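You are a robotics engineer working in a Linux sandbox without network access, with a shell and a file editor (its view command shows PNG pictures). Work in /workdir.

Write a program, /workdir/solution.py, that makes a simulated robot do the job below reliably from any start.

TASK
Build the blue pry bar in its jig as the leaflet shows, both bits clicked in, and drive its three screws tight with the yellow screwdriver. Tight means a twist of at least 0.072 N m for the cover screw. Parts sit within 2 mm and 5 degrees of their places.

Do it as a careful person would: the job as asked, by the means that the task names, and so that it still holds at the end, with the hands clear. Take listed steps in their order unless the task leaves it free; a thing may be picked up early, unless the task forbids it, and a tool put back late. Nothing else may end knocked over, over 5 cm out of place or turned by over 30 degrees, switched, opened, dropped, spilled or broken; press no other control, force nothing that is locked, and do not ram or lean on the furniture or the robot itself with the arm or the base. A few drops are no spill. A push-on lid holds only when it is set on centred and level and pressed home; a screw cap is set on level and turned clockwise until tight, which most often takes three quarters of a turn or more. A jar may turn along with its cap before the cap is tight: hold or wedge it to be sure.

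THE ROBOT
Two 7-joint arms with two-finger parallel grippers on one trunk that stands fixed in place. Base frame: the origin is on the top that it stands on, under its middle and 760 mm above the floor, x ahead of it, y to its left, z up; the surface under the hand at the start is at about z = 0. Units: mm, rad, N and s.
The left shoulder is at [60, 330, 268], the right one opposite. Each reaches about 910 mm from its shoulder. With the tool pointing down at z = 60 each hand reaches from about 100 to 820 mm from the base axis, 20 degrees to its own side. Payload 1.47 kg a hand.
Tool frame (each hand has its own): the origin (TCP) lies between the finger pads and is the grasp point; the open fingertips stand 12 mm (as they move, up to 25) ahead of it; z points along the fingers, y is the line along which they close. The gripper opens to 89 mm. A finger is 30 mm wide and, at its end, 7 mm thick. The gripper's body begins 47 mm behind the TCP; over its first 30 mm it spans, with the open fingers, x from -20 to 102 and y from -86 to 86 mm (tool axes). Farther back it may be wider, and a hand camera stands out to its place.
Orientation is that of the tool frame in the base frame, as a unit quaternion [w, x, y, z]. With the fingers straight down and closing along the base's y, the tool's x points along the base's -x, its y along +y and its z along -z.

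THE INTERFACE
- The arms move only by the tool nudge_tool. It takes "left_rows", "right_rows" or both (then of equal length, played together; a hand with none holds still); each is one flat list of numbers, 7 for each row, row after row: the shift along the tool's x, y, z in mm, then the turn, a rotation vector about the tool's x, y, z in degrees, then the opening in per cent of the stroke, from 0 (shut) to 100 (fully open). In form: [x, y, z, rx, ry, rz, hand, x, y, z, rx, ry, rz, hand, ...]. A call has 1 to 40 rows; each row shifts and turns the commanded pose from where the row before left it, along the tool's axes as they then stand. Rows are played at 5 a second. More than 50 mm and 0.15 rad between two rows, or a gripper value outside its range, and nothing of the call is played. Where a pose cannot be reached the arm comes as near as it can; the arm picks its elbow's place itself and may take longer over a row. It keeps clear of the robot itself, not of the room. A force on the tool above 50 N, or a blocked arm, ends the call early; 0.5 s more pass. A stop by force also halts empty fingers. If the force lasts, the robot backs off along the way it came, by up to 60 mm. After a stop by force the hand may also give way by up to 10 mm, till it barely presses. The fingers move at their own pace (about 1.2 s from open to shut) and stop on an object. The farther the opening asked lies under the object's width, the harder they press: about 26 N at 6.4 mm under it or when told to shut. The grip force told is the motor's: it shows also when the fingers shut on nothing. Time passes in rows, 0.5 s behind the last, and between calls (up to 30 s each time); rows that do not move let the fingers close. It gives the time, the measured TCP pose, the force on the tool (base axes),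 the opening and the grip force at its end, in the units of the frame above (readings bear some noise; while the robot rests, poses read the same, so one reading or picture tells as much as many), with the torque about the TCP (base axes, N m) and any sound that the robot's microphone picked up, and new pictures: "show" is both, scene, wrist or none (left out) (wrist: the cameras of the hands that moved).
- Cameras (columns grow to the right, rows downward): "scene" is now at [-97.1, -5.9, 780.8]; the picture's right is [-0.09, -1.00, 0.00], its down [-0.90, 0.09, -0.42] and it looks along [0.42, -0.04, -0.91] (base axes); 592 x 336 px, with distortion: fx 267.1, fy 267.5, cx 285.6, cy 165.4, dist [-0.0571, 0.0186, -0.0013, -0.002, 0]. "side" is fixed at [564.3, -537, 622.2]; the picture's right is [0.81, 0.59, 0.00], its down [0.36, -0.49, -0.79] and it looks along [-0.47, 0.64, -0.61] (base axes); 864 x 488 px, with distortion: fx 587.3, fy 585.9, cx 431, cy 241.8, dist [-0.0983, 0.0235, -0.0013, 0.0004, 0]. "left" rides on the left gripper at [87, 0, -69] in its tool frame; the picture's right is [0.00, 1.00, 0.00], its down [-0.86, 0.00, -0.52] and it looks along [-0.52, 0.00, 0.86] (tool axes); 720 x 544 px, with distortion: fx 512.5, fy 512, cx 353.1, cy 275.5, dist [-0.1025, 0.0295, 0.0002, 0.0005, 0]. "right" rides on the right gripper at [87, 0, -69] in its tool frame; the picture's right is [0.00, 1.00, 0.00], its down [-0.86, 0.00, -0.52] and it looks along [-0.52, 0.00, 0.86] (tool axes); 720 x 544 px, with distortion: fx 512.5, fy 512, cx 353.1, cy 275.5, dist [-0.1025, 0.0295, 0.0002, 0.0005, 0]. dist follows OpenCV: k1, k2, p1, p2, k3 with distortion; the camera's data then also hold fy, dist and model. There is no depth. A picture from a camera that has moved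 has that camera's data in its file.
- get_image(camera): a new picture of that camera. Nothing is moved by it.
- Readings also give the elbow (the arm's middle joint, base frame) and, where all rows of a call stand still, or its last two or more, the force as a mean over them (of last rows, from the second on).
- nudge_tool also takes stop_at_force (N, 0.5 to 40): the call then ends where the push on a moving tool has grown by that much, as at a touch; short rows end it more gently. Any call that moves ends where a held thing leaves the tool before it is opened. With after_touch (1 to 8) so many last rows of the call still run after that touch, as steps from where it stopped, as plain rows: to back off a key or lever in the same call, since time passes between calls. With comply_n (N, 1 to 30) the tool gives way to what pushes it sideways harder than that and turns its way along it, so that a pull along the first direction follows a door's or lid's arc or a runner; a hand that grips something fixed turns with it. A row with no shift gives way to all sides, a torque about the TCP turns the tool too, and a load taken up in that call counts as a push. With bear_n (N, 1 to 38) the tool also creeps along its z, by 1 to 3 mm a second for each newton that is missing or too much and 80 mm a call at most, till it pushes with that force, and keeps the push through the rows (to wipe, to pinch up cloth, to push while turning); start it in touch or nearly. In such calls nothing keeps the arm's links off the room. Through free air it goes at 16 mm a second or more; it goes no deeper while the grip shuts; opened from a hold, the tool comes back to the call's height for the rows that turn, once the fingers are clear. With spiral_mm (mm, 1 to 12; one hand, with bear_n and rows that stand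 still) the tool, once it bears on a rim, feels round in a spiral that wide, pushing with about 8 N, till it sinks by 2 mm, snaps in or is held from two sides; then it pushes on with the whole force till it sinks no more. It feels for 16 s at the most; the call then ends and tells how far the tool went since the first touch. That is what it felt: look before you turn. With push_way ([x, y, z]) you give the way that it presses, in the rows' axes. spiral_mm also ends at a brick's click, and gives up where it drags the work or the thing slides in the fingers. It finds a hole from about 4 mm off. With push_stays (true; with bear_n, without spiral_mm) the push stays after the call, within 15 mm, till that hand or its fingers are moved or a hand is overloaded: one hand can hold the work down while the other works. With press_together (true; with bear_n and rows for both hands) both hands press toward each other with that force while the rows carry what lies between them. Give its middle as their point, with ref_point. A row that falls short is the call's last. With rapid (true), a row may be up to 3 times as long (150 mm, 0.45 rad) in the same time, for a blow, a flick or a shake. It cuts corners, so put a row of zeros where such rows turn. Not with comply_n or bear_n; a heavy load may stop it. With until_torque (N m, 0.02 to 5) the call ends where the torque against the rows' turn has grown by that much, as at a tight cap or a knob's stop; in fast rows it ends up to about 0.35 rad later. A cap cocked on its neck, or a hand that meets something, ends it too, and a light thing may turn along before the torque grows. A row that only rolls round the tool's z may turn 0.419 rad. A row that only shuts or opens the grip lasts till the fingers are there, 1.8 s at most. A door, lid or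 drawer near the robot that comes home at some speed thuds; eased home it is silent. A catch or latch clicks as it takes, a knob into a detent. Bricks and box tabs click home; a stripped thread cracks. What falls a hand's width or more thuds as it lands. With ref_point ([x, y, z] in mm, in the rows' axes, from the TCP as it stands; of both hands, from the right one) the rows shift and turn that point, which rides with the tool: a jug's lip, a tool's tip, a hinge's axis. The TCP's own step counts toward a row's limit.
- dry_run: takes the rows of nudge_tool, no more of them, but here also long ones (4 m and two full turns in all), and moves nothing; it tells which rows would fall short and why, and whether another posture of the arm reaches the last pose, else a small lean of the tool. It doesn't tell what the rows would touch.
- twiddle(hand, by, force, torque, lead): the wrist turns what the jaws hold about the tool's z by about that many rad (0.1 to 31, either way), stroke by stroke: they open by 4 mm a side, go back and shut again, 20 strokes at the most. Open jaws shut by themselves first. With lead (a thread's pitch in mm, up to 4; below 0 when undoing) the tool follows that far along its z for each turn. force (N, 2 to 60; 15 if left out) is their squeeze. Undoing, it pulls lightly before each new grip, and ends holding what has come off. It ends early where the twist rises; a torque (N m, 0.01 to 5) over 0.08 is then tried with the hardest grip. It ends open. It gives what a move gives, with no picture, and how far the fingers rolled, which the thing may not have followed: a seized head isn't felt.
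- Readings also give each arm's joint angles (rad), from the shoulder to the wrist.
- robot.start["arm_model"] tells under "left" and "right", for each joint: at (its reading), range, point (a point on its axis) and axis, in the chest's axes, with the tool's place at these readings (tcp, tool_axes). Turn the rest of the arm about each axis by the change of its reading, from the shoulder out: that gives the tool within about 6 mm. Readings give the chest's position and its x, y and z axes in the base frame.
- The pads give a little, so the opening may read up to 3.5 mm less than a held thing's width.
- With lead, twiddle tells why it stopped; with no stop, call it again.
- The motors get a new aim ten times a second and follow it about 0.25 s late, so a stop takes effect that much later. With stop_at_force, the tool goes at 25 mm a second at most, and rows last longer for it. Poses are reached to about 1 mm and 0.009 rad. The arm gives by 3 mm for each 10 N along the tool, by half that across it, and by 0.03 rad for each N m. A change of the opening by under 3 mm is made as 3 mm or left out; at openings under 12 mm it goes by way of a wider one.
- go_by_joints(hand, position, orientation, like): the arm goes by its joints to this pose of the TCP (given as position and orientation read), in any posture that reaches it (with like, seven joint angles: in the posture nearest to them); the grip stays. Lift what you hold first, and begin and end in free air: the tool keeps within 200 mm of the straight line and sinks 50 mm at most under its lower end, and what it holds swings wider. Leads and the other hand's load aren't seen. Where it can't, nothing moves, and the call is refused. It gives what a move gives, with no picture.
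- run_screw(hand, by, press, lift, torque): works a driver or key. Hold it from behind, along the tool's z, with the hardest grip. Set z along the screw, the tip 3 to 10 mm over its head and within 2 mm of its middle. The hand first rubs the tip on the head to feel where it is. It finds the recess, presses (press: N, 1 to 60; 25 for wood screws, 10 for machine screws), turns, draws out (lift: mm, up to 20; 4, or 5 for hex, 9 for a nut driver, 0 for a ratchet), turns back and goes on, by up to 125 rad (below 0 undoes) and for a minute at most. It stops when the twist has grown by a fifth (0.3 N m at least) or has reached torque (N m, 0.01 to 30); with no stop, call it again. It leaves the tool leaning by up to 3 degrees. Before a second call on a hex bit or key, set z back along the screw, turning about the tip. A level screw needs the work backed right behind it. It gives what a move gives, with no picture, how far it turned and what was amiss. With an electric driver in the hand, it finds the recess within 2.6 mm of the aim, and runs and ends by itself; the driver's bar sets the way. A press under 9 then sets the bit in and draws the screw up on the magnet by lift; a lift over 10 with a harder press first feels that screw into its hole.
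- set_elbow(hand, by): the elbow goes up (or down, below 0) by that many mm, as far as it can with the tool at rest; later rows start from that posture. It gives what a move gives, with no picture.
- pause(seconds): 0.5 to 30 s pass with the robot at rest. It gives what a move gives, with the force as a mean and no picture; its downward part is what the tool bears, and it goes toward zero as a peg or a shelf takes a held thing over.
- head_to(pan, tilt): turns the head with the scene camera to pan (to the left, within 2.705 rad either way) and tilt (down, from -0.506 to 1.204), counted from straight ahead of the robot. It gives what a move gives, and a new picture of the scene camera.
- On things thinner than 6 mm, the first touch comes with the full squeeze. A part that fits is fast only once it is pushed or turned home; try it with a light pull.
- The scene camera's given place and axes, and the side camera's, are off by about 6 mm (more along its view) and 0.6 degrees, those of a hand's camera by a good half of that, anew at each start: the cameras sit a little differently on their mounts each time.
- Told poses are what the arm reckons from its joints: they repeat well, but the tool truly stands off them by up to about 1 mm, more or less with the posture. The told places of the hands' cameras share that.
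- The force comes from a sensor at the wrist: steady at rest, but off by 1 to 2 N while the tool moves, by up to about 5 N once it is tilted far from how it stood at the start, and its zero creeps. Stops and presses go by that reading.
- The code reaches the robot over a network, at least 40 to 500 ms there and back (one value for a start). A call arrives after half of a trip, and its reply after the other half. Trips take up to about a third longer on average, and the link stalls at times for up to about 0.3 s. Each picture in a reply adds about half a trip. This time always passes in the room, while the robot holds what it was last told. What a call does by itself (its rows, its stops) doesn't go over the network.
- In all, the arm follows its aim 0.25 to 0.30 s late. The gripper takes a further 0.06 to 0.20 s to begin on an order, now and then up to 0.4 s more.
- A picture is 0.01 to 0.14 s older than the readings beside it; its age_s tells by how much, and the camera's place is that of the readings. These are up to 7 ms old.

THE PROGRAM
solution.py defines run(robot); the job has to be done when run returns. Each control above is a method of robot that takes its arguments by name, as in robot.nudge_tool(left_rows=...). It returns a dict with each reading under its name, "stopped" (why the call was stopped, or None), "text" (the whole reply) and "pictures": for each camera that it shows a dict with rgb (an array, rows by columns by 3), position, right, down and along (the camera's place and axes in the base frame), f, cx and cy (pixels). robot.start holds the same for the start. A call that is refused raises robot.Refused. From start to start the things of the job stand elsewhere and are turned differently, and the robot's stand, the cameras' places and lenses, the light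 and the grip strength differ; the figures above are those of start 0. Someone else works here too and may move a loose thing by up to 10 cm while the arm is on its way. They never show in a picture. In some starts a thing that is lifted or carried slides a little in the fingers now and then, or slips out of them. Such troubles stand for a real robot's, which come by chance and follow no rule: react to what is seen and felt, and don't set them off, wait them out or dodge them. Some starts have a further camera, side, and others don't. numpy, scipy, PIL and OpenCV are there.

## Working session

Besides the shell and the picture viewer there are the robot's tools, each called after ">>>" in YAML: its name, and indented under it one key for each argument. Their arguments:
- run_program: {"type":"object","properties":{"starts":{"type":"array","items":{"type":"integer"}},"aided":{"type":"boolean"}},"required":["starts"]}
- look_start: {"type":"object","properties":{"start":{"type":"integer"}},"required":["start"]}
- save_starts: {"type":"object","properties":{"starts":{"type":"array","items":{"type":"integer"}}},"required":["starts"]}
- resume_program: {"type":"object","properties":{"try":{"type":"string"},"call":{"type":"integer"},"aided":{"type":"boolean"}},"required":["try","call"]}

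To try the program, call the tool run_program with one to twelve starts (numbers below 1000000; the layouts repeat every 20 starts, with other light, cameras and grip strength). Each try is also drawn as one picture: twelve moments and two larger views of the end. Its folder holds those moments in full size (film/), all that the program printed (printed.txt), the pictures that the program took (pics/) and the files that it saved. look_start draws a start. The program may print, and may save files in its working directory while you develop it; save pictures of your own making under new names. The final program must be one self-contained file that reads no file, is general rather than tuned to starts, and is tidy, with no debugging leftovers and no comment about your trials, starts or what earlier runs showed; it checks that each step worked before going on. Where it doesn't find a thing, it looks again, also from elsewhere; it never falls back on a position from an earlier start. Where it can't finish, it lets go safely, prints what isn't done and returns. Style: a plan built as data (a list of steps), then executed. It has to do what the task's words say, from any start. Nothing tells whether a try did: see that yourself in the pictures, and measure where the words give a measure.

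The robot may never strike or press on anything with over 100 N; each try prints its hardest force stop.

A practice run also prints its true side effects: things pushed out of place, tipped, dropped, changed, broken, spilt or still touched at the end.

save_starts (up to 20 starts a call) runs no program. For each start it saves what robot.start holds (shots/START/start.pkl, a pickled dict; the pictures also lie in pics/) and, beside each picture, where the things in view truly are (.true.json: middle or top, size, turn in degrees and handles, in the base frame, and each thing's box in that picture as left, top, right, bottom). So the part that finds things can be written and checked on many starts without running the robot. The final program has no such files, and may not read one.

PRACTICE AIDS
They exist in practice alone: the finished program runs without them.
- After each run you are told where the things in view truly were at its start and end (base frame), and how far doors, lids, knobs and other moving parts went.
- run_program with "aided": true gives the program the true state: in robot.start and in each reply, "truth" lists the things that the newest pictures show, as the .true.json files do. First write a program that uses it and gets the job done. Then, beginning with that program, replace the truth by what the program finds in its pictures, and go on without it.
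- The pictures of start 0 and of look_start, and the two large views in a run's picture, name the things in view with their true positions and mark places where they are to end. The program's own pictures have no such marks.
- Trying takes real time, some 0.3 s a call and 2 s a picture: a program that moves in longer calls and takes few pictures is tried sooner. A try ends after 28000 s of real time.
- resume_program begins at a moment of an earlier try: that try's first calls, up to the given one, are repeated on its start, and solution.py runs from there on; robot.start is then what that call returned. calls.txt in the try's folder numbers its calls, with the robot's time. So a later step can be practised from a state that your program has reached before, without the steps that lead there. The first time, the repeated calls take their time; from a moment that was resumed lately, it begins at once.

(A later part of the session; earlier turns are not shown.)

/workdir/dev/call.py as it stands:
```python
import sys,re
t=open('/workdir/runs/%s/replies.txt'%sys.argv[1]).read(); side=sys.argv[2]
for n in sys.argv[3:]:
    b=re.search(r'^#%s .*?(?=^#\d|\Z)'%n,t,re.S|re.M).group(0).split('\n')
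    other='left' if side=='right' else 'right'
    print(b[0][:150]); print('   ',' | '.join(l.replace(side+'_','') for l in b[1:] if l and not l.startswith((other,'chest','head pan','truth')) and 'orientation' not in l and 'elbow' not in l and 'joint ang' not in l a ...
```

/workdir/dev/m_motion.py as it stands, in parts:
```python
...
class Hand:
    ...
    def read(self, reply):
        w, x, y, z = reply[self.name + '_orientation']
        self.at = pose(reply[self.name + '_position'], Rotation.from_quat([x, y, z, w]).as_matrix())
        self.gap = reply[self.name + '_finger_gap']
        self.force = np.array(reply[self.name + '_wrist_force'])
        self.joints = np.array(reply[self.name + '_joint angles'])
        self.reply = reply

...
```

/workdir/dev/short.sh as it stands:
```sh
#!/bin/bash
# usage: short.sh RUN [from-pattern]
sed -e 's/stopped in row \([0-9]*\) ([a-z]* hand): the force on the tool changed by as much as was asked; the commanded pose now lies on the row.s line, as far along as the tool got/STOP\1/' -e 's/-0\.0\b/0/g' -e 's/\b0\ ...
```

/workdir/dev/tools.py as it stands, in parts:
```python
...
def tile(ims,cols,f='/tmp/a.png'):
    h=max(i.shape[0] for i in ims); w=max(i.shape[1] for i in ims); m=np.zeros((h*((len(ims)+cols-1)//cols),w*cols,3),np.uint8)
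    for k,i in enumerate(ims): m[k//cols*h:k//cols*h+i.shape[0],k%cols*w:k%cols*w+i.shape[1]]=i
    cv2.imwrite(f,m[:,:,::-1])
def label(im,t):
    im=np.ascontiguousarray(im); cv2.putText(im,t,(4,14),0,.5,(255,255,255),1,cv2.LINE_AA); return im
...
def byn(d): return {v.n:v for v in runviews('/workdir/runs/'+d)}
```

```bash
cd /workdir; cat dev/m_vision.py dev/m_fallen.py
```

```text
# ---------------------------------------------------------------- fitting shapes to pictures

def moved(T, x):
    """T shifted by x[:3] and turned by x[3:], both along its own axes."""
    return T @ pose(x[:3], turn(x[3:6]))


def pick(image, uv):
    """The image's values at these pixel places."""
    grid = uv.reshape(-1, uv.shape[-2], 2).astype(np.float32)
    rows = [cv2.remap(image, g[..., 0], g[..., 1], cv2.INTER_LINEAR) for g in np.array_split(grid, 1 + len(grid) // 30000)]
    return np.concatenate(rows).reshape(uv.shape[:-1] + image.shape[2:])


class View:
    """One picture of a hand's camera, with the poses of the camera and of the tool."""

    def __init__(self, picture, tool, gap, mount, tint):
        self.rgb, self.tool, self.gap, self.tint = picture['rgb'], tool, gap, tint
        self.camera = tool @ mount
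        self.focus = np.array([picture['f'], picture.get('fy', picture['f'])], float)
        self.centre = np.array([picture['cx'], picture['cy']], float)
        self.dist = np.array(picture.get('dist', np.zeros(5)), float)
        self.size = np.array(self.rgb.shape[1::-1])
        self.smooth = cv2.GaussianBlur(self.rgb.astype(np.float32), (0, 0), .7)
        self.blinds = [(fingers(gap), tool)]
        self.cache = {}

    def project(self, points, camera=None):
        q = carry(inv(self.camera if camera is None else camera), points)
        x, y = (np.clip(q[..., i] / np.maximum(q[..., 2], 1e-3), -1.5, 1.5) for i in (0, 1))
        k1, k2, p1, p2, k3 = self.dist
        r = x * x + y * y
        g = 1 + r * (k1 + r * (k2 + r * k3))
        bent = np.stack([x * g + 2 * p1 * x * y + p2 * (r + 2 * x * x), y * g + p1 * (r + 2 * y * y) + 2 * p2 * x * y], -1)
        return bent * self.focus + self.centre

    def sees(self, points, others=(), slack=.35):
        """Which points lie in the picture with neither a finger nor one of the other (shape, pose) before them."""
        uv = self.project(points)
        seen = ((uv > 4) & (uv < self.size - 5)).all(-1)
        for shape, T in [*self.blinds, *others]:
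            start, eye = carry(inv(T), points), carry(inv(T), self.camera[:3, 3])
            for planes in shape.solids:
                height = start @ planes[:, :3].T + planes[:, 3]
                rate = eye @ planes[:, :3].T + planes[:, 3] - height
                cross = -(height + slack) / np.where(abs(rate) < 1e-9, 1e-9, rate)
                enter = np.where(rate <= -1e-9, cross, 0).max(1).clip(0)
                leave = np.where(rate > -1e-9, cross, 1).min(1)
                seen &= leave <= enter
        return seen

    def edges(self, shape, T, others=()):
        """The points and tangents, in the shape's frame, of the edges that show when it stands at T."""
        e = shape.edges
        sight = unit(carry(inv(T), self.camera[:3, 3]) - e[:, :3])
        a, b = (sight * e[:, 6:9]).sum(1) > 0, (sight * e[:, 9:12]).sum(1) > 0
        e = e[((a != b) | (a & b & (e[:, 12] > 0))) & (abs((sight * e[:, 3:6]).sum(1)) < .97)]
        if len(e):
            e = e[self.sees(carry(T, e[:, :3]), [(shape, T), *others])]
        return e[:, :3], e[:, 3:6]

    def normals(self, T, points, tangents):
        uv = self.project(carry(T, points))
        along = unit(self.project(carry(T, points + .1 * tangents)) - uv)
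        return uv, np.c_[-along[:, 1], along[:, 0]]

    def seek(self, uv, normals, reach):
        """How far along each normal the picture's nearest strong edge lies, and how strong it is."""
        s = steps(reach + 1, .5)
        line = uv[:, None] + normals[:, None] * s[None, :, None]
        across = np.c_[normals[:, 1], -normals[:, 0]][:, None]
        profile = sum(pick(self.smooth, line + k * across) for k in (-1, 0, 1)) / 3
        slope = norm(profile[:, 2:] - profile[:, :-2]) / np.sqrt(profile[:, 1:-1].mean(2) + 20) * 11
        peak = (slope[:, 1:-1] >= slope[:, :-2]) & (slope[:, 1:-1] > slope[:, 2:])
        worth = peak * np.sqrt(slope[:, 1:-1]) * np.exp(-.6 * (s[2:-2] / reach) ** 2)
        i, n = worth.argmax(1) + 1, np.arange(len(uv))
        a, b, c = slope[n, i - 1], slope[n, i], slope[n, i + 1]
        return s[i + 1] + (.25 * (a - c) / np.minimum(a - 2 * b + c, -1e-6)).clip(-.5, .5), b * peak.any(1)

    def edge_maps(self, spread):
        """For eight ways that an edge may face, how clearly there is one within so many pixels (0 to 255)."""
        if spread not in self.cache:
            self.cache[spread] = edge_maps(self.smooth, spread)
        return self.cache[spread]

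    def colour_map(self, colour):
        if colour not in self.cache:
            maps = colours(self.smooth, self.tint)
            self.cache = {'new': maps['grey'], **maps, **self.cache}
        return self.cache[colour]

    def open_pixels(self):
        """Where no finger is in the way."""
        if 'open' not in self.cache:
            mask = np.pad(np.ones(self.size[::-1] - 8, np.uint8), 4)
            for shape, T in self.blinds:
                for side in (-1, 1):
                    corners = shape.corners[shape.corners[:, 1] * side > 0]
                    corners = np.c_[corners[:, :2], corners[:, 2].clip(-45)]
                    cv2.fillConvexPoly(mask, cv2.convexHull(self.project(carry(T, corners)).astype(np.int32)), 0)
            self.cache['open'] = mask
        return self.cache['open']

    def search(self, shape, T, offsets, spread, others=()):
        """Of the poses that these offsets make of T, the one whose edges match best, and its score."""
        points, tangents = self.edges(shape, T, others)
        if len(points) < 8:
            return T, 0.
        keep = np.unique(np.linspace(0, len(points) - 1, 160).astype(int))
        points, tangents = points[keep], tangents[keep]
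        way = facing(self.normals(T, points, tangents)[1])
        offsets = np.array(offsets, float)
        shifted = np.einsum('kij,nj->kni', turn(offsets[:, 3:]), points) + offsets[:, None, :3]
        uv = np.rint(self.project(carry(T, shifted))).astype(int).clip(0, self.size - 1)
        score = self.edge_maps(spread)[way, uv[..., 1], uv[..., 0]].mean(1) / 255
        return moved(T, offsets[score.argmax()]), float(score.max())


def facing(normals):
    return np.rint(np.arctan2(normals[:, 1], normals[:, 0]) / np.pi * 8).astype(int) % 8


def edge_maps(image, spread):
    gx, gy = (cv2.Sobel(image, cv2.CV_32F, *d, scale=1 / 8) for d in ((1, 0), (0, 1)))
    gain = 121 / (image.mean(2) + 20)
    xx, xy, yy = ((a * b).sum(2) * gain for a, b in ((gx, gx), (gx, gy), (gy, gy)))
    strength = np.sqrt(xx + yy) + 1e-6
    crest = (strength / cv2.dilate(strength, np.ones((3, 3), np.uint8))) ** 2
    level = strength ** 2 / (strength ** 2 + 9 ** 2) * crest
    maps = []
    for a in np.arange(8) * np.pi / 8:
        agree = ((xx - yy) * np.cos(2 * a) + 2 * xy * np.sin(2 * a)) / strength ** 2
        m = (level * agree.clip(0) ** 2).astype(np.float32)
        if spread:
            disc = cv2.getStructuringElement(cv2.MORPH_ELLIPSE, (2 * spread + 1,) * 2)
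            m = cv2.GaussianBlur(cv2.dilate(m, disc), (0, 0), .5 * spread)
        maps.append(np.uint8(255 * m))
    return np.array(maps)


def offsets(*ranges):
    """All combinations of (reach, step) along x, y, z and about x, y, z; None stands for no change."""
    axes = [steps(*r) if r else [0.] for r in ranges]
    return np.stack(np.meshgrid(*axes, indexing='ij'), -1).reshape(-1, 6)


def solve(residuals, x, sigma, width, rounds=4):
    """Robust Gauss-Newton with a prior of zero mean and these standard deviations on x."""
    for _ in range(rounds):
        r = residuals(x)
        J = np.array([(residuals(x + 1e-3 * d) - r) / 1e-3 for d in np.eye(len(x))]).T
        w = 1 / (1 + (r / width) ** 2) ** 2 / (3 * width) ** 2
        H = J.T @ (J * w[:, None]) + np.diag(sigma ** -2.)
        x = x - np.linalg.solve(H, J.T @ (w * r) + x / sigma ** 2)
    return x


def matches(view, shape, T, reach, others=()):
    """Edge points of the shape at T with the places and normals of the picture's edges next to them."""
    points, tangents = view.edges(shape, T, others)
    if not len(points):
        return points, np.zeros((0, 2)), np.zeros((0, 2)), np.zeros(0)
    uv, normals = view.normals(T, points, tangents)
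    away, strength = view.seek(uv, normals, reach)
    found = strength > 7
    return points[found], (uv + normals * away[:, None])[found], normals[found], np.where(found, away, np.inf)


def refine(views, shape, T, sigma, others=(), reaches=(4, 3, 2, 2), start=None):
    """The pose near T that fits the pictures best, and the share of its edges that the last one shows there."""
    x = np.zeros(6)
    if start is not None:
        D = inv(T) @ start
        x = np.r_[D[:3, 3], turn_of(D[:3, :3])]
    for reach in reaches:
        found = [(view, *matches(view, shape, moved(T, x), reach, others)[:3]) for view in views]
        if len(found[-1][1]) < 8:
            return T, 0.

        def residuals(x):
            at = moved(T, x)
            return np.concatenate([((view.project(carry(at, points)) - uv) * normals).sum(1)
                                   for view, points, uv, normals in found])
        x = solve(residuals, x, np.array(sigma, float), max(.7, reach / 2.5))
    away = matches(views[-1], shape, moved(T, x), 2, others)[3]
    return moved(T, x), float((abs(away) < 1).sum() / (len(away) + 5))


def calibrate(views):
    """The camera's true pose on its hand, from the outline of the open fingers, and how well that was seen."""
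    view = copy.copy(views[0])
    view.smooth, view.cache, view.blinds = np.max([v.smooth for v in views], 0), {}, []
    outline = fingers(view.gap)
    outline.solids = []
    T = view.search(outline, view.tool, offsets(*[(12, 1.2)] * 3, None, None, None), 4)[0]
    T, share = refine([view], outline, T, (5, 5, 5, .2, .2, .2), reaches=(6, 4, 3, 2, 2))
    return inv(T) @ view.camera, share


# ---------------------------------------------------------------- finding a thing that lies anyhow

def loose(kind, middle, thickness=0, tilts=(90,), roll=6):
    """The thing's shape with the edges of its underside.

    middle is a frame in it whose x runs along it. On level ground that axis has one of the tilts to the vertical,
    and the thing is turned about it by a multiple of roll.
    """
    s = copy.deepcopy(SHAPES[kind])
    s.middle = pose(middle, rot('y', -90) if kind == 'screw' else None)
    s.length, s.width = np.ptp(carry(inv(s.middle), s.corners), axis=0)[:2]
    s.round = not thickness
    s.rests = np.array([rot('y', tilt - 90) @ rot('x', a) @ s.middle[:3, :3].T for tilt in tilts for a in range(0, 360, roll)])
    s.ups = s.rests[:, 2]
    e = s.edges[(s.edges[:, 2] <= thickness) | (kind == 'clip')] * (1, 1, 1, 1, 1, 1, 1, 1, -1, 1, 1, -1, 1)
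    e[:, 2] -= thickness if kind == 'clip' else e[:, 2]
    if s.round:
        s.spots = [(colour, np.unique(spots * abs(s.middle[:3, 0]), axis=0)) for colour, spots in s.spots]
    else:
        s.edges = np.vstack([s.edges, e[(kind != 'core') | (abs(e[:, 0] - 25) > 30) | (abs(e[:, 1]) > 10)]])
    if kind == 'core':
        s.spots = s.spots[::-1]
    if kind == 'screw':
        s.spots = [(colour, np.outer((2, 5, 8, 12, 14.5), UP)) for colour in ('new', 'grey')]
    s.points = s.edges[np.random.default_rng(0).permutation(len(s.edges))[:700], :3]
    return s


LOOSE = {'back plate': loose('back plate', (0, 0, 2), 4, roll=45), 'core': loose('core', (8, 0, 3), 6, roll=90),
         'cover plate': loose('cover plate', (0, 0, 1.5), 3, roll=90), 'clip': loose('clip', (8, 0, 3), 1.2, (82, 90, 98), 90),
         'red bit': loose('red bit', (-2, 0, 0), 0, (0, 90)), 'green bit': loose('green bit', (-2, 0, 0), 0, (0, 90)),
         'screw': loose('screw', (0, 0, 9), 0, (0, 79.5, 180)), 'screwdriver': loose('screwdriver', (60, 0, 0), 0, (92.5,))}


class Ground:
    """The height of some (shape, pose) over each square mm of the bench, which ends at x = limit.

    taken are points at which no loose thing can have its middle.
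    """

    CORNER = np.array([0, -700])

    def __init__(self, things, limit, taken=()):
        self.heights, self.limit, self.taken = np.zeros((600, 1300), np.float32), limit, taken
        for shape, T in things:
            (x0, y0), (x1, y1) = self.cells(np.percentile(carry(T, shape.corners), (0, 100), axis=0)).T
            patch = self.heights[x0:x1 + 1, y0:y1 + 1]
            xy = np.moveaxis(np.mgrid[x0:x1 + 1, y0:y1 + 1], 0, -1) + self.CORNER
            for planes in shape.solids:
                planes = planes @ inv(T)
                rise = np.where(abs(planes[:, 2]) < 1e-6, 1e-6, planes[:, 2])
                z = -(xy @ planes[:, :2].T + planes[:, 3]) / rise
                top = z[..., rise > 0].min(-1)
                np.maximum(patch, top * (top > z[..., rise < 0].max(-1)), out=patch)
        self.lowest, self.highest = (f(self.heights, np.ones((7, 7), np.uint8)) for f in (cv2.erode, cv2.dilate))

    def cells(self, points):
        return np.moveaxis(np.rint(points[..., :2] - self.CORNER).astype(int).clip(0, (599, 1299)), -1, 0)

    def clearance(self, points, heights=None):
        """How far the lowest of these points stands over the ground."""
        return (points[..., 2] - (self.heights if heights is None else heights)[tuple(self.cells(points))]).min(-1)

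    def bears(self, shape, R, p):
        """How well the shape rests on the ground in these poses, neither sunk into it, afloat nor about to topple."""
        points = shape.points[:50] @ R.transpose(0, 2, 1) + p[:, None]
        off = self.clearance(points, self.highest).clip(0) - self.clearance(points, self.lowest).clip(None, 0)
        steady = np.exp(-(np.degrees(np.arccos((R[:, 2] @ shape.ups.T).max(1).clip(-1, 1))) / 8) ** 2)
        cells = tuple(self.cells(points))
        propped = .4 + .3 * ramp((self.highest[cells] - self.lowest[cells]).max(1), 1, 4)
        touching = .4 + .6 * np.exp(-(off / (2.5 + shape.length / 10)) ** 2)
        middles = p + R @ shape.middle[:3, 3]
        free = np.all([middles[:, 0] < self.limit, *(norm(middles - point) > 6 for point in self.taken)], 0)
        return touching * (propped + (1 - propped) * steady) * free


def favour_new(view, earlier, colour):
    """Makes this colour count mainly where the picture differs from an earlier one that was taken from the same place."""
    ground = carry(view.camera, offsets((.5, .1), (.4, .1), None, None, None, None)[:, :3] + UP) - view.camera[:3, 3]
    ground = view.camera[:3, 3] + ground * (10 - view.camera[2, 3]) / ground[:, 2:]
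    warp = cv2.findHomography(earlier.project(ground), view.project(ground))[0]
    then = cv2.warpPerspective(earlier.smooth, warp, view.rgb.shape[1::-1], borderMode=cv2.BORDER_REPLICATE)
    now, then = (np.sqrt(cv2.GaussianBlur(image, (0, 0), .8) + 10) for image in (view.smooth, then))
    then *= np.median(now / then, (0, 1))
    beyond = np.maximum(now - cv2.dilate(then, None), cv2.erode(then, None) - now).clip(0)
    changed = cv2.dilate(ramp(norm(beyond), .5, 1.5), None)
    view.cache[colour] = changed.clip(.1) if colour == 'new' else changed.clip(.35) * view.colour_map(colour)


def at_pixels(image, view, points):
    uv = np.rint(view.project(points)).astype(int).clip(0, view.size - 1)
    return image[uv[..., 1], uv[..., 0]]


def voted(views, score, centres, batch=1000):
    """For each of these points, the mean of score(view, indices) over the pictures that show it."""
    total, count = np.zeros((2, len(centres)))
    for view in views:
        for first in range(0, len(centres), batch):
            seen = first + at_pixels(view.open_pixels(), view, centres[first:first + batch]).nonzero()[0]
            if len(seen):
                total[seen] += np.sqrt(score(view, seen).clip(0))
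                count[seen] += 1
    return (total / (count + .25)) ** 2


def colour_votes(views, shape, R, p):
    def score(view, k):
        shares = []
        for name, spots in shape.spots:
            points = spots[::1 + len(spots) // 9] @ R[k].transpose(0, 2, 1) + p[k, None]
            has = at_pixels(view.colour_map(name.split()[-1]), view, points).mean(1)
            if name in ('red', 'green') and not shape.round:
                has[R[k, 2, 2] < 0] = .6
            shares.append(1 - has if name.startswith('not') else has)
        names = [name for name, _ in shape.spots]
        return np.sqrt(np.min([has for name, has in zip(names, shares) if name == names[0]], 0) * agreement(shares, names))
    return voted(views, score, p + R @ shape.middle[:3, 3], 5000)


def edge_votes(views, shape, R, p, blur):
    edges = shape.edges[np.random.default_rng(0).permutation(len(shape.edges))[:400]]
    middles = p + R @ shape.middle[:3, 3]
    middle = np.median(middles, 0)

    def score(view, k):
        eye = np.einsum('kji,kj->ki', R[k], view.camera[:3, 3] - p[k])
        a, b = (eye @ n.T >= (edges[:, :3] * n).sum(1) for n in (edges[:, 6:9], edges[:, 9:12]))
        i, j = ((a != b) | (a & b & (edges[:, 12] > 0))).nonzero()
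        points, tangents = np.einsum('nij,nkj->kni', R[k[i]], edges[j, :6].reshape(-1, 2, 3))
        uv = view.project(p[k[i]] + points)
        way = facing((view.project(p[k[i]] + points + .1 * tangents) - uv)[:, ::-1] * (-1, 1))
        u, v = np.rint(uv).astype(int).clip(0, view.size - 1).T
        pixel = norm(view.camera[:3, 3] - middle) / view.focus[0]
        maps = view.edge_maps(int(np.clip(round(blur / pixel), 1, 6)))
        value = maps[way, v, u] / 255 - maps[(way + 4) % 8, v, u] / 510
        return np.bincount(i, value, len(k)) / (np.bincount(i, minlength=len(k)) + 3)
    return voted(views, score, middles)


def evolve(views, shape, R, p, ground):
    """Scores these poses, varies the best of each kind and scores again, ever more finely; gives (score, pose)."""
    rng, (along, middle) = np.random.default_rng(0), shape.middle[:3, [0, 3]].T
    swing = 115 / np.where(abs(along) > .5, shape.width, shape.length)
    for blur in np.sqrt(shape.length / 16) * np.array([1.3, 1.1, .9, .7, .6, .5, .4, .3]):
        order = np.argsort(-edge_votes(views, shape, R, p, blur) * colour_votes(views, shape, R, p) * ground.bears(shape, R, p))
        kinds = np.c_[3 * (p + R @ middle) / shape.length, 1.5 * R @ along, R[:, 2, 2] * (not shape.round)]
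        counts, best = {}, []
        for k in order[:6000]:
            key = tuple(np.rint(kinds[k]))
            counts[key] = counts.get(key, 0) + 1
            if counts[key] <= 8 and len(best) < 250:
                best.append((counts[key], k))
        leaders = [pose(p[k], R[k]) for count, k in best if count == 1]
        R, p = (a[[k for _, k in best]].repeat(16, 0) for a in (R, p))
        noise = rng.normal(0, blur, (len(p), 6)) * (rng.random((len(p), 6)) < .6)
        noise[::4] = 0
        noise[::4, :3] = R[::4] @ along * rng.normal(0, shape.length / 12, (len(p) // 4, 1))
        noise[::16] = 0
        varied = R @ turn(noise[:, 3:] * swing)
        R, p = varied, p + 1.3 * noise[:, :3] + (R - varied) @ middle
    flips = [] if shape.round else [shape.middle @ pose(R=rot(axis, 180)) @ inv(shape.middle) for axis in 'xyz']
    leaders = leaders[:14] + [T @ flip for T in leaders[:2] for flip in flips]
    leaders += [steadied(shape, T) for T in leaders[:3] + leaders[14:]]
    return sorted((fitted(views, shape, T, np.r_[2, 2, 2, swing.clip(0, 2)], ground) for T in leaders), key=lambda f: -f[0])


def steadied(shape, T):
    """T turned about the thing's middle into the nearest of the ways in which it rests on level ground."""
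    up, middle = shape.ups[(shape.ups @ T[2, :3]).argmax()], shape.middle[:3, 3]
    return T @ pose(middle, turn(unit(np.cross(up, T[2, :3])) * angle(up, T[2, :3]))) @ pose(-middle)


def fitted(views, shape, T, sigma, ground):
    """The pose near T that fits those of the pictures that show it, with its score."""
    views = [view for view in views if view.sees(carry(T, shape.middle[None, :3, 3]))[0]]
    T = refine(views, shape, T, sigma, reaches=(3, 2, 2))[0] if views else T

    def share(view, _):
        away = matches(view, shape, T, 2)[3]
        return np.array([(abs(away) < 1.2).sum() / (len(away) + 5)])
    R, p = T[None, :3, :3], T[None, :3, 3]
    score = voted(views, share, p + R @ shape.middle[:3, 3]) * colour_votes(views, shape, R, p) * ground.bears(shape, R, p)
    return float(score[0]), T


def rummage(views, shape, area, ground, count=150000):
    """Poses of any tilt that the thing may have in these pictures, as (score, pose), the best first."""
    rng, (colour, spots) = np.random.default_rng(0), shape.spots[0]
    cells = np.stack(np.meshgrid(np.arange(*area[:2], 2.), np.arange(*area[2:], 2.), np.arange(2, 56, 3.)), -1).reshape(-1, 3)
    cells = cells[abs(ground.clearance(cells[:, None], ground.lowest) - 18) < 22]
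    likely = voted(views, lambda view, k: at_pixels(view.colour_map(colour), view, cells[k]), cells, 20000) ** 5 + 1e-12
    angles = rng.uniform(0, 360, count), rng.normal(0, 1200 / shape.length, count), rng.uniform(0, 360, count)
    R = Rotation.from_euler('xyz', np.transpose(angles), degrees=True).as_matrix() @ shape.middle[:3, :3].T
    R[::2] = turn(np.outer(angles[2][::2], UP)) @ rng.choice(shape.rests, count // 2)
    p = cells[rng.choice(len(cells), count, p=likely / likely.sum())] + rng.uniform(-1, 1, (count, 3))
    p -= np.einsum('kij,kj->ki', R, spots[rng.integers(len(spots), size=count)])
    scores = [colour_votes(views, shape, *some) * ground.bears(shape, *some) for some in zip(np.split(R, 10), np.split(p, 10))]
    best = np.argsort(-np.concatenate(scores))[:count // 5]
    return evolve(views, shape, R[best], p[best], ground)
```

```bash
cd /workdir; dev/short.sh 037_start414 '== step 15' 190 | head -150
```

```text
#149 == step 15 ('middle screw',) cpu 45
#149 screw survey 1.10 [209.8 31.7 9.0|0 0 0] 0.99 [207.5 58.6 9.0|0 0 0] 0.39 [370.1 -9.5 9.0|0 0 0] 0.37 [373.2 -144.0 0|0 0 0]
#149   hand right 0.00 73.25
#150   first 0.98 [205.0 30.2 0|0 0 0] 0.87 [202.9 60.2 0|0 0 0]
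#151   second 0.82 [208.8 32.8 9.3|0 0 -180.0]
#151   rests [209.1 32.8 9.9|0 0 180.0]
#154   gripped 1.09 8.80 [0.2, -0.3, 0] [209.0 32.4 46.6|180.0 0 0.2]
#157   held 0.71 [0 -0.1 0|0 0 0] 8.80
#157   jig 0.65 [253.1 -175.6 -0.4|-0.2 -0.1 -83.9]
#158   hover off [0.2 -0.3 0|0.1 0.1 -0.1]
#159   short -0.43 [0.1, -0.1, 0] None [0.3 -0.3 -0.1|0.1 0.1 -0.1]
#163   jig 0.72 [253.0 -175.1 -0.2|-0.1 -0.2 -84.0]
#163   placed 0.73 1.00 [-0.1 -0.2 0|0 0 0] [-0.2 0 0|0 0 0]
#163 == step 16 ('front screw',) cpu 48
#163 screw survey 0.99 [207.5 58.6 9.0|0 0 0] 0.39 [370.1 -9.5 9.0|0 0 0] 0.37 [373.2 -144.0 0|0 0 0] 0.33 [230.4 283.1 0|0 0 0]
#163   hand right 0.00 33.32
#164   first 0.87 [203.0 57.8 0|0 0 0]
#165   second 0.82 [206.8 60.6 9.3|0 0 180.0]
#165   rests [207.2 60.6 9.9|0 0 180.0]
#168   gripped 0.70 8.80 [0.1, 0.1, 0.1] [207.4 61.0 46.3|179.9 0 -0.1]
#170 TROUBLE the right hand stopped short: stopped in row 6 (right hand): the held thing left the tool; the commanded pose is now the measured one
#178 jig 1.30 [253.9 -176.2 0.3|-0.3 -0.4 -83.9] 0.89 [253.9 -176.3 0.1|-0.3 -0.4 -83.9]
#180   jig 0.75 [252.9 -175.1 -0.4|-0.2 -0.1 -84.1]
#180   placed 0.21 0.10 [0.7 0.5 0.1|0 0 0] [0.6 0.7 0.1|0 0 0]
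#185 screw rummaged 0.48 [217.6 11.1 9.0|-0.4 0.2 90.7] 0.47 [217.6 11.1 9.1|-0.1 0.4 137.6] 0.47 [217.6 11.1 8.9|-0.4 -0.3 13.7] 0.47 [217.6 11.1 8.9|-0.4 -0.3 13.7]
#185   grip 2735 right 28.41 [213.7 4.1 44.5|179.5 0 62.8] 8.89 12 2.75 True False
#188   close 0.42 [216.1 12.6 7.6|-0.5 -0.3 -70.5] 0.42 [216.1 12.6 7.7|-0.5 -0.2 -69.7] 0.42 [216.2 12.6 7.7|-0.1 -0.6 -109.5]
#188   grip 744 right 27.40 [211.5 6.5 42.6|180.0 0.6 52.4] 8.89 6 2.75 True False
#192   gripped 0.48 8.00 [0.7, -0.1, 0.2] [211.7 6.6 43.1|-179.9 0.5 52.5]
#194 TROUBLE the right hand stopped short: stopped in row 14 (right hand): the held thing left the tool; the commanded pose is now the measured one
#202 jig 0.72 [255.7 -183.7 -4.3|-0.8 0 -84.4] 0.55 [254.4 -184.1 8.9|-0.2 1.0 -84.3]
#204   jig 0.59 [255.0 -183.0 -0.5|0.2 0 -84.8]
#204   placed 0.19 0.10 [0 -0.2 1.9|0 0 0] [-0.1 0 1.9|0 0 0]
#209 screw rummaged 0.47 [259.6 -220.5 46.8|-179.8 -0.4 -76.2] 0.47 [259.8 -220.6 46.7|-179.9 0.3 110.4] 0.46 [254.6 -171.0 46.3|179.9 2.3 -147.1] 0.46 [259.2 -220.4 46.6|-177.6 -0.7 -76.2]
#209   grip 4105 right 30.46 [259.7 -220.6 64.8|180.0 0 -52.9] 4.77 12 5.14 False False
#212   close 0.38 [258.8 -220.7 33.2|78.1 29.3 177.6] 0.38 [258.8 -220.8 33.3|78.7 29.0 178.0] 0.37 [259.1 -220.8 33.7|77.2 23.0 178.7]
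#212   grip 238 right 13.05 [258.3 -211.9 58.7|180.0 0 93.5] 8.90 12 0.70 False True
#215   close 0.38 [256.2 -193.8 32.6|71.2 -53.8 21.5] 0.37 [257.1 -207.9 33.4|77.2 -41.2 -170.2] 0.36 [257.7 -209.7 32.6|28.6 77.7 124.4]
#215   grip 14 right 10.44 [258.8 -218.5 58.7|-180.0 0 96.1] 8.87 12 0.49 False True
#220   gripped 0.99 0.00 [-0.8, 0, 4.7] [259.9 -217.9 58.7|-180.0 0.2 95.9]
#220 TROUBLE the fingers missed the front screw
#227 jig 0.69 [255.8 -184.0 -1.5|-0.5 0.3 -84.4] 0.55 [255.8 -183.9 2.3|-0.2 0.9 -84.5]
#229   jig 0.63 [255.4 -183.4 -0.6|-0.2 0 -85.0]
#229   placed 0.20 0.10 [0.5 0.3 0.5|0 0 0] [0.4 0.5 0.5|0 0 0]
#234 screw rummaged 0.51 [255.0 -170.2 46.4|-179.5 0.6 -158.3] 0.49 [255.1 -170.2 46.4|-179.9 0.1 -158.3] 0.47 [255.2 -173.4 47.4|-180.0 1.9 -153.3] 0.46 [254.9 -171.0 48.5|178.8 2.0 -160.7]
#234   grip 3172 right 29.33 [255.2 -170.2 66.4|180.0 0 -20.5] 4.79 12 2.12 False True
#237   close 0.30 [239.1 -151.3 35.2|-65.7 64.0 -145.9] 0.28 [253.5 -167.2 33.9|-59.9 70.5 -142.0] 0.27 [255.0 -184.4 33.3|54.9 69.2 148.1]
#237   grip 142 left 9.64 [226.2 -162.3 53.1|180.0 -40.0 12.0] 16.75 12 1.30 False True
#246   close 0.30 [255.0 -179.1 32.8|27.5 -78.0 76.0] 0.30 [255.0 -179.1 32.7|27.9 -77.6 75.6] 0.28 [223.5 -157.8 17.1|-4.3 78.3 -72.8]
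#246   grip 2 left 1.14 [257.6 -191.7 61.8|-180.0 -40.0 -166.0] 5.75 6 0.55 False True
#246   sweep 986 11.35 [268.4 -202.8 60.3|180.0 0 15.0] [-3.9, 14.5, 0]
#250   swept [-4.2, 14.8, 0] -0.72 [-0.2, -0.4, 0]
#254   close 0.39 [259.1 -209.3 32.7|-69.0 -58.4 -16.2] 0.38 [259.2 -209.3 32.7|-67.5 -58.3 -17.6] 0.37 [259.1 -209.4 32.4|-72.3 -59.2 -12.4]
#254   grip 2 left 0.66 [259.1 -196.3 62.9|-180.0 -40.0 -178.1] 5.77 6 0.39 False False
#254   sweep 942 11.13 [265.4 -183.1 60.6|180.0 0 0] [0, -15.0, 0]
#258   swept [0, -16.1, 0] -1.12 [-0.3, 0, 0.9]
#262   close 0.38 [257.8 -209.5 33.8|75.0 46.9 168.1] 0.37 [257.6 -209.5 33.3|76.0 41.0 169.8] 0.36 [257.8 -209.5 34.0|76.0 48.2 168.7]
#262   grip 231 left 12.96 [257.9 -200.7 59.2|-180.0 0 -90.9] 8.89 12 0.66 False True
#265   close 0.43 [259.4 -209.1 33.5|77.6 -35.3 -163.6] 0.42 [259.4 -209.1 33.6|78.5 -34.9 -164.3] 0.39 [259.3 -209.1 33.8|78.2 -34.9 -164.1]
#265   grip 400 left 21.62 [260.8 -218.2 58.8|-180.0 0 -80.8] 4.77 12 0.38 False True
#270   gripped 1.30 0.00 [-0.2, 0.5, 2.8] [260.5 -219.3 59.3|179.8 0 -80.8]
#270 TROUBLE the fingers missed the front screw
#277 jig 0.69 [256.8 -183.3 0.9|-0.7 0.2 -84.7] 0.57 [259.2 -217.5 3.4|1.6 0.1 95.3]
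#279   jig 0.52 [256.1 -182.2 0.4|-0.1 0.1 -84.7]
#279   placed 0.19 0.10 [-0.2 0 4.1|0 0 0] [-0.3 0.2 4.1|0 0 0]
#289 screw rummaged 0.45 [254.6 -171.5 49.2|179.9 -0.1 72.6] 0.44 [254.8 -170.8 47.1|-179.8 0 -45.2] 0.44 [254.8 -170.7 46.8|179.9 0 90.3] 0.43 [254.7 -170.8 46.9|179.3 -0.3 90.3]
#289   grip 4246 right 30.46 [254.6 -171.4 68.3|180.0 0 89.7] 4.81 12 4.64 False False
#292   close 0.31 [254.7 -172.8 35.1|74.1 23.4 -177.8] 0.31 [254.8 -173.1 35.0|79.3 -11.6 -169.9] 0.29 [254.7 -172.9 35.5|78.6 23.8 -176.0]
#292   grip 234 right 18.96 [254.3 -170.1 59.6|180.0 0 98.7] 8.86 12 2.62 False True
#297   gripped 0.01 9.20 [-1.6, -1.1, 5.7] [254.8 -169.0 59.3|-180.0 0 98.8]
#307 screw rummaged 0.49 [254.7 -170.7 47.2|-179.7 0 73.8] 0.48 [254.7 -170.9 48.2|-179.7 0 73.8] 0.47 [254.7 -171.0 47.2|179.9 0.2 -102.7] 0.46 [254.6 -171.1 47.4|179.6 -2.0 73.8]
#307   grip 3168 right 30.46 [254.7 -170.7 66.7|-180.0 0 -81.0] 4.80 12 2.63 False True
#310   close 0.36 [259.1 -209.3 32.8|75.9 46.9 179.9] 0.35 [258.8 -209.7 34.0|76.3 41.0 -177.8] 0.34 [258.8 -209.7 34.0|76.1 41.0 -178.0]
#310   grip 0 None -inf
#310   sweep 910 10.04 [264.4 -183.1 60.6|180.0 0 0] [0, -15.0, 0]
#314   swept [-0.2, -15.4, 0] -0.79 [-0.2, 0, 0.1]
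#318   close 0.40 [256.3 -209.4 33.4|71.9 52.7 160.0] 0.39 [256.4 -209.4 33.4|71.7 53.3 159.7] 0.35 [256.7 -208.9 34.3|71.4 51.5 154.5]
#318   grip 229 right 12.98 [257.2 -200.6 59.0|180.0 0 -95.4] 8.85 12 0.67 False True
#321   close 0.36 [258.1 -221.3 32.8|-78.6 29.6 9.8] 0.33 [256.9 -210.4 33.8|-26.5 79.0 68.2] 0.33 [258.2 -221.4 33.0|-80.7 29.8 9.2]
#321   grip 6 right 2.38 [248.0 -209.0 61.7|-180.0 -20.0 -175.8] 5.70 6 0.31 False True
#321   sweep 970 9.22 [257.8 -187.0 60.3|180.0 0 -90.0] [0, -15.0, 0]
#325   swept [-0.4, -15.9, 0] -1.44 [-0.2, 0.3, -0.1]
#329   close 0.34 [259.5 -208.7 33.2|76.3 41.6 -178.9] 0.33 [258.4 -208.9 33.4|79.5 41.6 -177.8] 0.33 [260.3 -210.0 35.5|76.6 -29.9 -163.1]
#329   grip 111 right 14.16 [257.9 -200.0 58.9|180.0 0 -79.7] 8.89 12 0.40 False True
#332   close 0.37 [255.7 -179.5 32.6|0.4 79.9 -86.4] 0.37 [255.4 -179.5 32.5|5.3 79.2 -79.4] 0.36 [255.4 -179.4 32.4|0.8 79.6 -83.7]
#332   grip 306 right 18.07 [256.1 -188.3 58.9|180.0 0 -86.9] 8.90 12 1.71 False True
#337   gripped 0.01 0.00 [-2.0, 0.2, 4.6] [256.4 -189.4 58.3|-180.0 0.2 -86.6]
#337 TROUBLE the fingers missed the front screw
#344 jig 0.72 [255.4 -184.1 0.2|-0.4 0.4 -84.5] 0.55 [255.7 -183.4 2.7|0.6 1.2 -84.5]
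#346   jig 0.61 [255.0 -183.3 -0.4|0 0 -84.8]
#346   placed 0.20 0.10 [-0.2 0 2.0|0 0 0] [-0.3 0.2 2.0|0 0 0]
#351 screw rummaged 0.47 [255.3 -170.6 46.2|-179.9 -0.1 -79.2] 0.44 [254.9 -170.5 46.0|-179.6 0 -100.8] 0.44 [254.9 -170.5 46.0|-179.6 0 -100.8] 0.43 [255.2 -170.8 46.3|-178.3 0.8 -79.2]
#351   grip 3037 right 28.96 [261.9 -173.7 64.5|180.0 15.0 -25.0] 4.78 12 2.70 False True
#354   close 0.31 [253.5 -168.1 33.7|80.6 -12.0 10.2] 0.29 [255.4 -179.1 31.9|79.1 -17.7 11.0] 0.29 [255.4 -179.1 31.9|79.1 -17.7 11.0]
#354   grip 105 left 10.99 [254.8 -176.8 59.3|-180.0 0 -81.8] 8.89 12 0.33 False True
#363   close 0.39 [260.7 -209.4 32.7|60.3 -62.3 -143.5] 0.38 [260.6 -209.5 32.9|65.6 -58.8 -149.9] 0.38 [259.1 -209.8 35.1|78.9 -17.7 -173.1]
#363   grip 9 left 6.16 [267.4 -195.4 62.8|180.0 -20.0 9.7] 5.73 12 0.56 False True
#363   sweep 954 12.22 [252.4 -183.2 60.7|180.0 0 180.0] [0, -15.0, 0]
#367   swept [0.2, -15.4, 0] 0.21 [0.2, -0.1, -0.1]
#371   close 0.38 [259.0 -209.0 34.5|48.9 74.2 151.1] 0.37 [259.0 -208.9 34.5|48.7 74.5 150.8] 0.34 [259.2 -208.8 34.5|9.5 79.7 112.6]
#371   grip 399 left 16.39 [256.0 -193.4 59.2|180.0 0 -79.0] 8.89 12 2.38 False True
#374   close 0.35 [256.2 -179.3 32.8|77.5 -35.4 11.4] 0.35 [256.2 -179.3 32.8|77.5 -35.4 11.4] 0.35 [258.9 -210.1 35.9|-79.4 12.0 5.0]
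#374   grip 2 left 1.07 [256.6 -192.2 63.1|180.0 -40.0 4.1] 5.72 6 0.53 False False
#374   sweep 908 9.54 [250.4 -205.7 60.8|180.0 0 0] [0, 15.0, 0]
#378   swept [0.4, 15.1, 0] -0.79 [0.4, -0.3, -0.1]
#382   close 0.36 [257.0 -209.7 32.5|76.8 -35.2 -176.2] 0.35 [257.4 -209.8 33.4|-73.0 -47.7 -16.4] 0.35 [257.0 -209.7 32.5|77.2 -35.2 -176.3]
#382   grip 2 left 1.12 [258.5 -196.9 62.9|-180.0 -40.0 176.1] 5.75 6 0.55 False False
#382   sweep 938 8.88 [264.1 -176.0 60.4|180.0 0 75.0] [-3.9, -14.5, 0]
#386   swept [-3.9, -15.6, 0] -1.03 [0.3, 0, 0]
#390   close 0.36 [258.6 -208.3 33.2|74.9 47.6 168.0] 0.34 [258.6 -208.4 35.1|71.8 52.7 166.3] 0.34 [257.6 -193.4 34.3|-70.8 59.5 -161.5]
#390   grip 2 left 2.68 [249.4 -195.1 61.8|180.0 -20.0 179.3] 5.63 6 0.40 False True
#390   sweep 982 7.43 [246.7 -185.9 60.6|180.0 0 30.0] [7.5, -13.0, 0]
#394   swept [8.2, -14.0, 0] -1.28 [0.2, 0.1, -0.1]
#398   close 0.35 [260.6 -208.0 35.2|65.2 63.8 159.6] 0.35 [258.2 -207.8 34.0|-78.3 -23.6 -3.0] 0.34 [260.6 -208.0 35.3|67.6 63.1 161.9]
#398   grip 385 right 18.68 [260.9 -217.1 59.1|180.0 0 -87.9] 4.77 12 0.41 False True
#407   close 0.37 [259.1 -221.1 32.6|72.6 51.4 172.5] 0.35 [259.7 -209.8 33.7|-77.1 22.5 11.3] 0.35 [255.6 -179.9 34.0|0.1 80.1 -84.4]
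#407 TROUBLE the front screw lies where the fingers cannot take it
#414 jig 0.64 [256.0 -185.5 -2.5|-0.3 0 -84.4] 0.55 [255.9 -185.0 -8.0|-0.5 -0.2 -84.4]
#416   jig 0.61 [255.1 -183.5 -1.1|0 0 -84.9]
#416   placed 0.19 0.10 [0.1 0.1 1.9|0 0 0] [0 0.4 1.9|0 0 0]
#421 screw rummaged 0.49 [255.0 -170.5 46.0|179.9 0 -178.3] 0.49 [255.0 -170.4 46.0|179.9 0.1 176.7] 0.47 [254.7 -170.7 45.9|178.9 1.9 -178.3] 0.44 [259.4 -219.7 45.4|-177.9 -1.8 -78.7]
#421   grip 4112 right 30.46 [259.7 -219.7 63.6|180.0 0 30.3] 5.01 12 4.50 False False
#424   close 0.37 [257.3 -208.8 34.1|66.1 64.6 157.9] 0.37 [257.3 -208.8 33.9|64.7 64.0 156.6] 0.37 [257.0 -209.4 33.4|64.3 63.8 155.7]
#424   grip 410 right 19.64 [257.3 -217.9 58.9|-180.0 0 -90.3] 4.77 12 0.39 False True
#427   close 0.38 [255.6 -179.8 33.6|31.0 78.6 -53.0] 0.37 [257.9 -209.8 33.7|-76.4 41.2 15.7] 0.37 [257.9 -209.7 33.5|-74.6 41.1 17.2]
#427   grip 297 left 14.19 [256.4 -188.6 58.7|180.0 0 -84.5] 8.85 12 1.40 False True
#436   close 0.38 [260.3 -209.3 33.5|-76.5 29.1 13.2] 0.36 [260.3 -209.5 34.4|-77.3 30.7 16.3] 0.35 [260.2 -209.5 34.2|-77.4 29.4 11.5]
#436   grip 284 left 15.31 [258.3 -192.6 58.5|180.0 0 -83.5] 8.90 12 1.44 False True
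#441   gripped 1.56 0.00 [1.7, 0.3, 2.5] [260.0 -194.5 59.0|180.0 0 -83.7]
#441 TROUBLE the fingers missed the front screw
#448 jig 0.70 [257.0 -183.3 1.4|1.0 0.8 -84.8] 0.61 [258.8 -203.7 6.9|0.2 -0.1 95.3]
#450   jig 0.42 [255.6 -182.4 -0.4|0.2 0 -84.6]
#450   placed 0.19 0.10 [0.1 0.2 2.3|0 0 0] [0 0.4 2.3|0 0 0]
#460 screw rummaged 0.46 [259.4 -219.8 46.3|179.4 0 42.8] 0.46 [259.4 -219.8 46.3|179.4 0 42.8] 0.45 [259.2 -219.9 48.9|179.5 -0.2 43.9] 0.45 [259.3 -220.2 47.6|179.4 0 50.0]
#460   grip 4012 right 30.46 [259.4 -219.8 64.4|180.0 0 -14.8] 4.82 12 5.12 False False
#463   close 0.39 [258.8 -209.4 32.7|79.7 0.1 -175.2] 0.38 [258.8 -209.4 32.7|79.4 -0.7 -175.2] 0.37 [260.8 -209.0 35.9|71.1 59.6 169.2]
#463   grip 2 right 0.50 [258.2 -196.4 62.8|-180.0 -40.0 -175.2] 5.79 6 0.35 False False
#463   sweep 940 11.77 [251.3 -183.0 60.3|180.0 0 180.0] [0, -15.0, 0]
#467   swept [0.3, -16.0, 0] -0.66 [-0.2, 0.3, -0.5]
#471   close 0.36 [258.7 -209.3 34.0|-0.5 79.6 101.9] 0.35 [258.7 -209.3 34.0|8.2 79.5 110.7] 0.35 [255.5 -179.4 32.3|77.1 35.4 -8.3]
#471   grip 384 right 11.19 [256.8 -200.6 59.1|180.0 0 -77.5] 8.90 12 2.41 False True
#474   close 0.36 [255.8 -179.2 32.9|0.8 79.7 -85.9] 0.36 [255.8 -179.3 32.9|-9.5 79.7 -96.1] 0.35 [255.8 -180.1 33.1|-9.2 79.5 -96.1]
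#474   grip 10 left 5.21 [268.0 -191.6 61.3|-180.0 15.0 -176.8] 5.63 12 0.41 False True
#483   close 0.33 [259.2 -209.8 32.5|77.8 10.2 -169.9] 0.31 [257.5 -208.1 36.1|3.6 80.0 103.1] 0.31 [259.1 -209.9 32.3|-55.5 72.8 43.2]
#483   grip 112 right 4.51 [257.3 -201.2 58.9|-180.0 0 102.3] 8.87 12 0.52 False True
#492   close 0.32 [255.1 -179.3 33.6|-64.8 -69.1 160.7] 0.32 [256.8 -204.2 32.3|-79.3 -4.9 -174.5] 0.32 [257.6 -209.8 32.3|1.3 79.6 97.6]
#492   grip 317 left 12.90 [255.8 -188.2 58.8|180.0 0 94.4] 8.88 12 1.73 False True
#501   close 0.30 [258.3 -212.0 32.1|59.8 -69.1 -149.6] 0.30 [258.3 -212.0 32.1|59.2 -69.3 -148.9] 0.30 [259.2 -192.6 34.3|27.6 77.2 -64.6]
#501   grip 0 None -inf
#501   sweep 922 6.66 [257.7 -177.7 60.8|180.0 0 -90.0] [0, -15.0, 0]
```

```bash
cd /workdir; cat > /tmp/v.py <<'E'
exec(open('/workdir/dev/tools.py').read())
V=byn('037_start414')
print(sorted(n for n in V if 180<n<215))
tile([label(V[n].rgb.copy(),'#%d'%n) for n in (188,207,208,209)],2)
E
python3 /tmp/v.py; python3 dev/call.py 037_start414 right 169 170 191 192 193 194 195
```

```text
[183, 184, 185, 186, 187, 188, 200, 201, 202, 203, 204, 207, 208, 209, 210, 211, 212, 213, 214]
#169 nudge_tool {'right_rows': '4 rows, last [0.0, 0.0, 0.0, 0.0, 0.0, 0.0, 0.0]'}
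    time_s: 394.6 | position: [207.2, 61.0, 61.2] | wrist_force: [0.0, 0.0, -0.2] | wrist_torque: [-0.02, -0.01, -0.01] | finger_gap: 8.8 | grip_force: 28.1 | right joints allow a turn about the tool's z of: [1.745, -5.061]
#170 nudge_tool {'right_rows': '16 rows, last [0.0, 0.0, 0.0, 0.0, 0.0, 0.0, 0.0]'}
    time_s: 396.4 | position: [224.7, -34.9, 86.7] | wrist_force: [0.0, -0.3, 0.2] | wrist_torque: [0.02, 0.01, -0.01] | finger_gap: 0.0 | grip_force: 22.7 | right joints allow a turn about the tool's z of: [3.316, -3.491] | stopped in row 6 (right hand): the held thing left the tool; the commanded pose is now the measured one
#191 nudge_tool {'right_rows': '15 rows, last [0.0, 0.0, 0.0, 0.0, 0.0, -0.0, 16.7]', 'stop_at_force': 4}
    time_s: 471.1 | position: [211.6, 6.7, 43.1] | wrist_force: [0.1, 0.1, 0.0] | wrist_torque: [-0.03, 0.02, 0.0] | finger_gap: 15.2 | grip_force: 0.1 | right joints allow a turn about the tool's z of: [2.793, -3.316]
#192 nudge_tool {'right_rows': '2 rows, last [0.0, 0.0, 0.0, 0.0, 0.0, 0.0, 0.0]'}
    time_s: 472.6 | position: [211.7, 6.6, 43.1] | wrist_force: [0.7, -0.1, 0.2] | mean force: [0.39, -0.17, 0.2] | wrist_torque: [0.01, 0.05, -0.02] | finger_gap: 8.0 | grip_force: 27.5 | right joints allow a turn about the tool's z of: [2.793, -3.316]
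#193 nudge_tool {'right_rows': '4 rows, last [0.0, 0.0, 0.0, 0.0, 0.0, 0.0, 0.0]'}
    time_s: 474.1 | position: [211.2, 5.8, 57.9] | wrist_force: [0.2, 0.3, -1.3] | wrist_torque: [-0.04, 0.02, 0.01] | finger_gap: 8.0 | grip_force: 27.8 | right joints allow a turn about the tool's z of: [2.793, -3.142]
#194 nudge_tool {'right_rows': '21 rows, last [0.0, 0.0, 0.0, 0.0, 0.0, 0.0, 0.0]'}
    time_s: 477.4 | position: [242.5, -148.1, 89.1] | wrist_force: [-0.2, -0.2, 0.1] | wrist_torque: [0.0, -0.02, 0.0] | finger_gap: 0.0 | grip_force: 20.8 | right joints allow a turn about the tool's z of: [2.269, -5.236] | stopped in row 14 (right hand): the held thing left the tool; the commanded pose is now the measured one
#195 nudge_tool {'right_rows': '2 rows, last [0.0, 0.0, 0.0, 0.0, 0.0, 0.0, 0.0]'}
    time_s: 478.4 | position: [242.5, -148.1, 89.1] | wrist_force: [0.0, 0.0, -0.3] | mean force: [-0.03, -0.03, -0.2] | wrist_torque: [-0.02, 0.0, 0.0] | finger_gap: 0.0 | grip_force: 21.0 | right joints allow a turn about the tool's z of: [2.269, -5.236]
```

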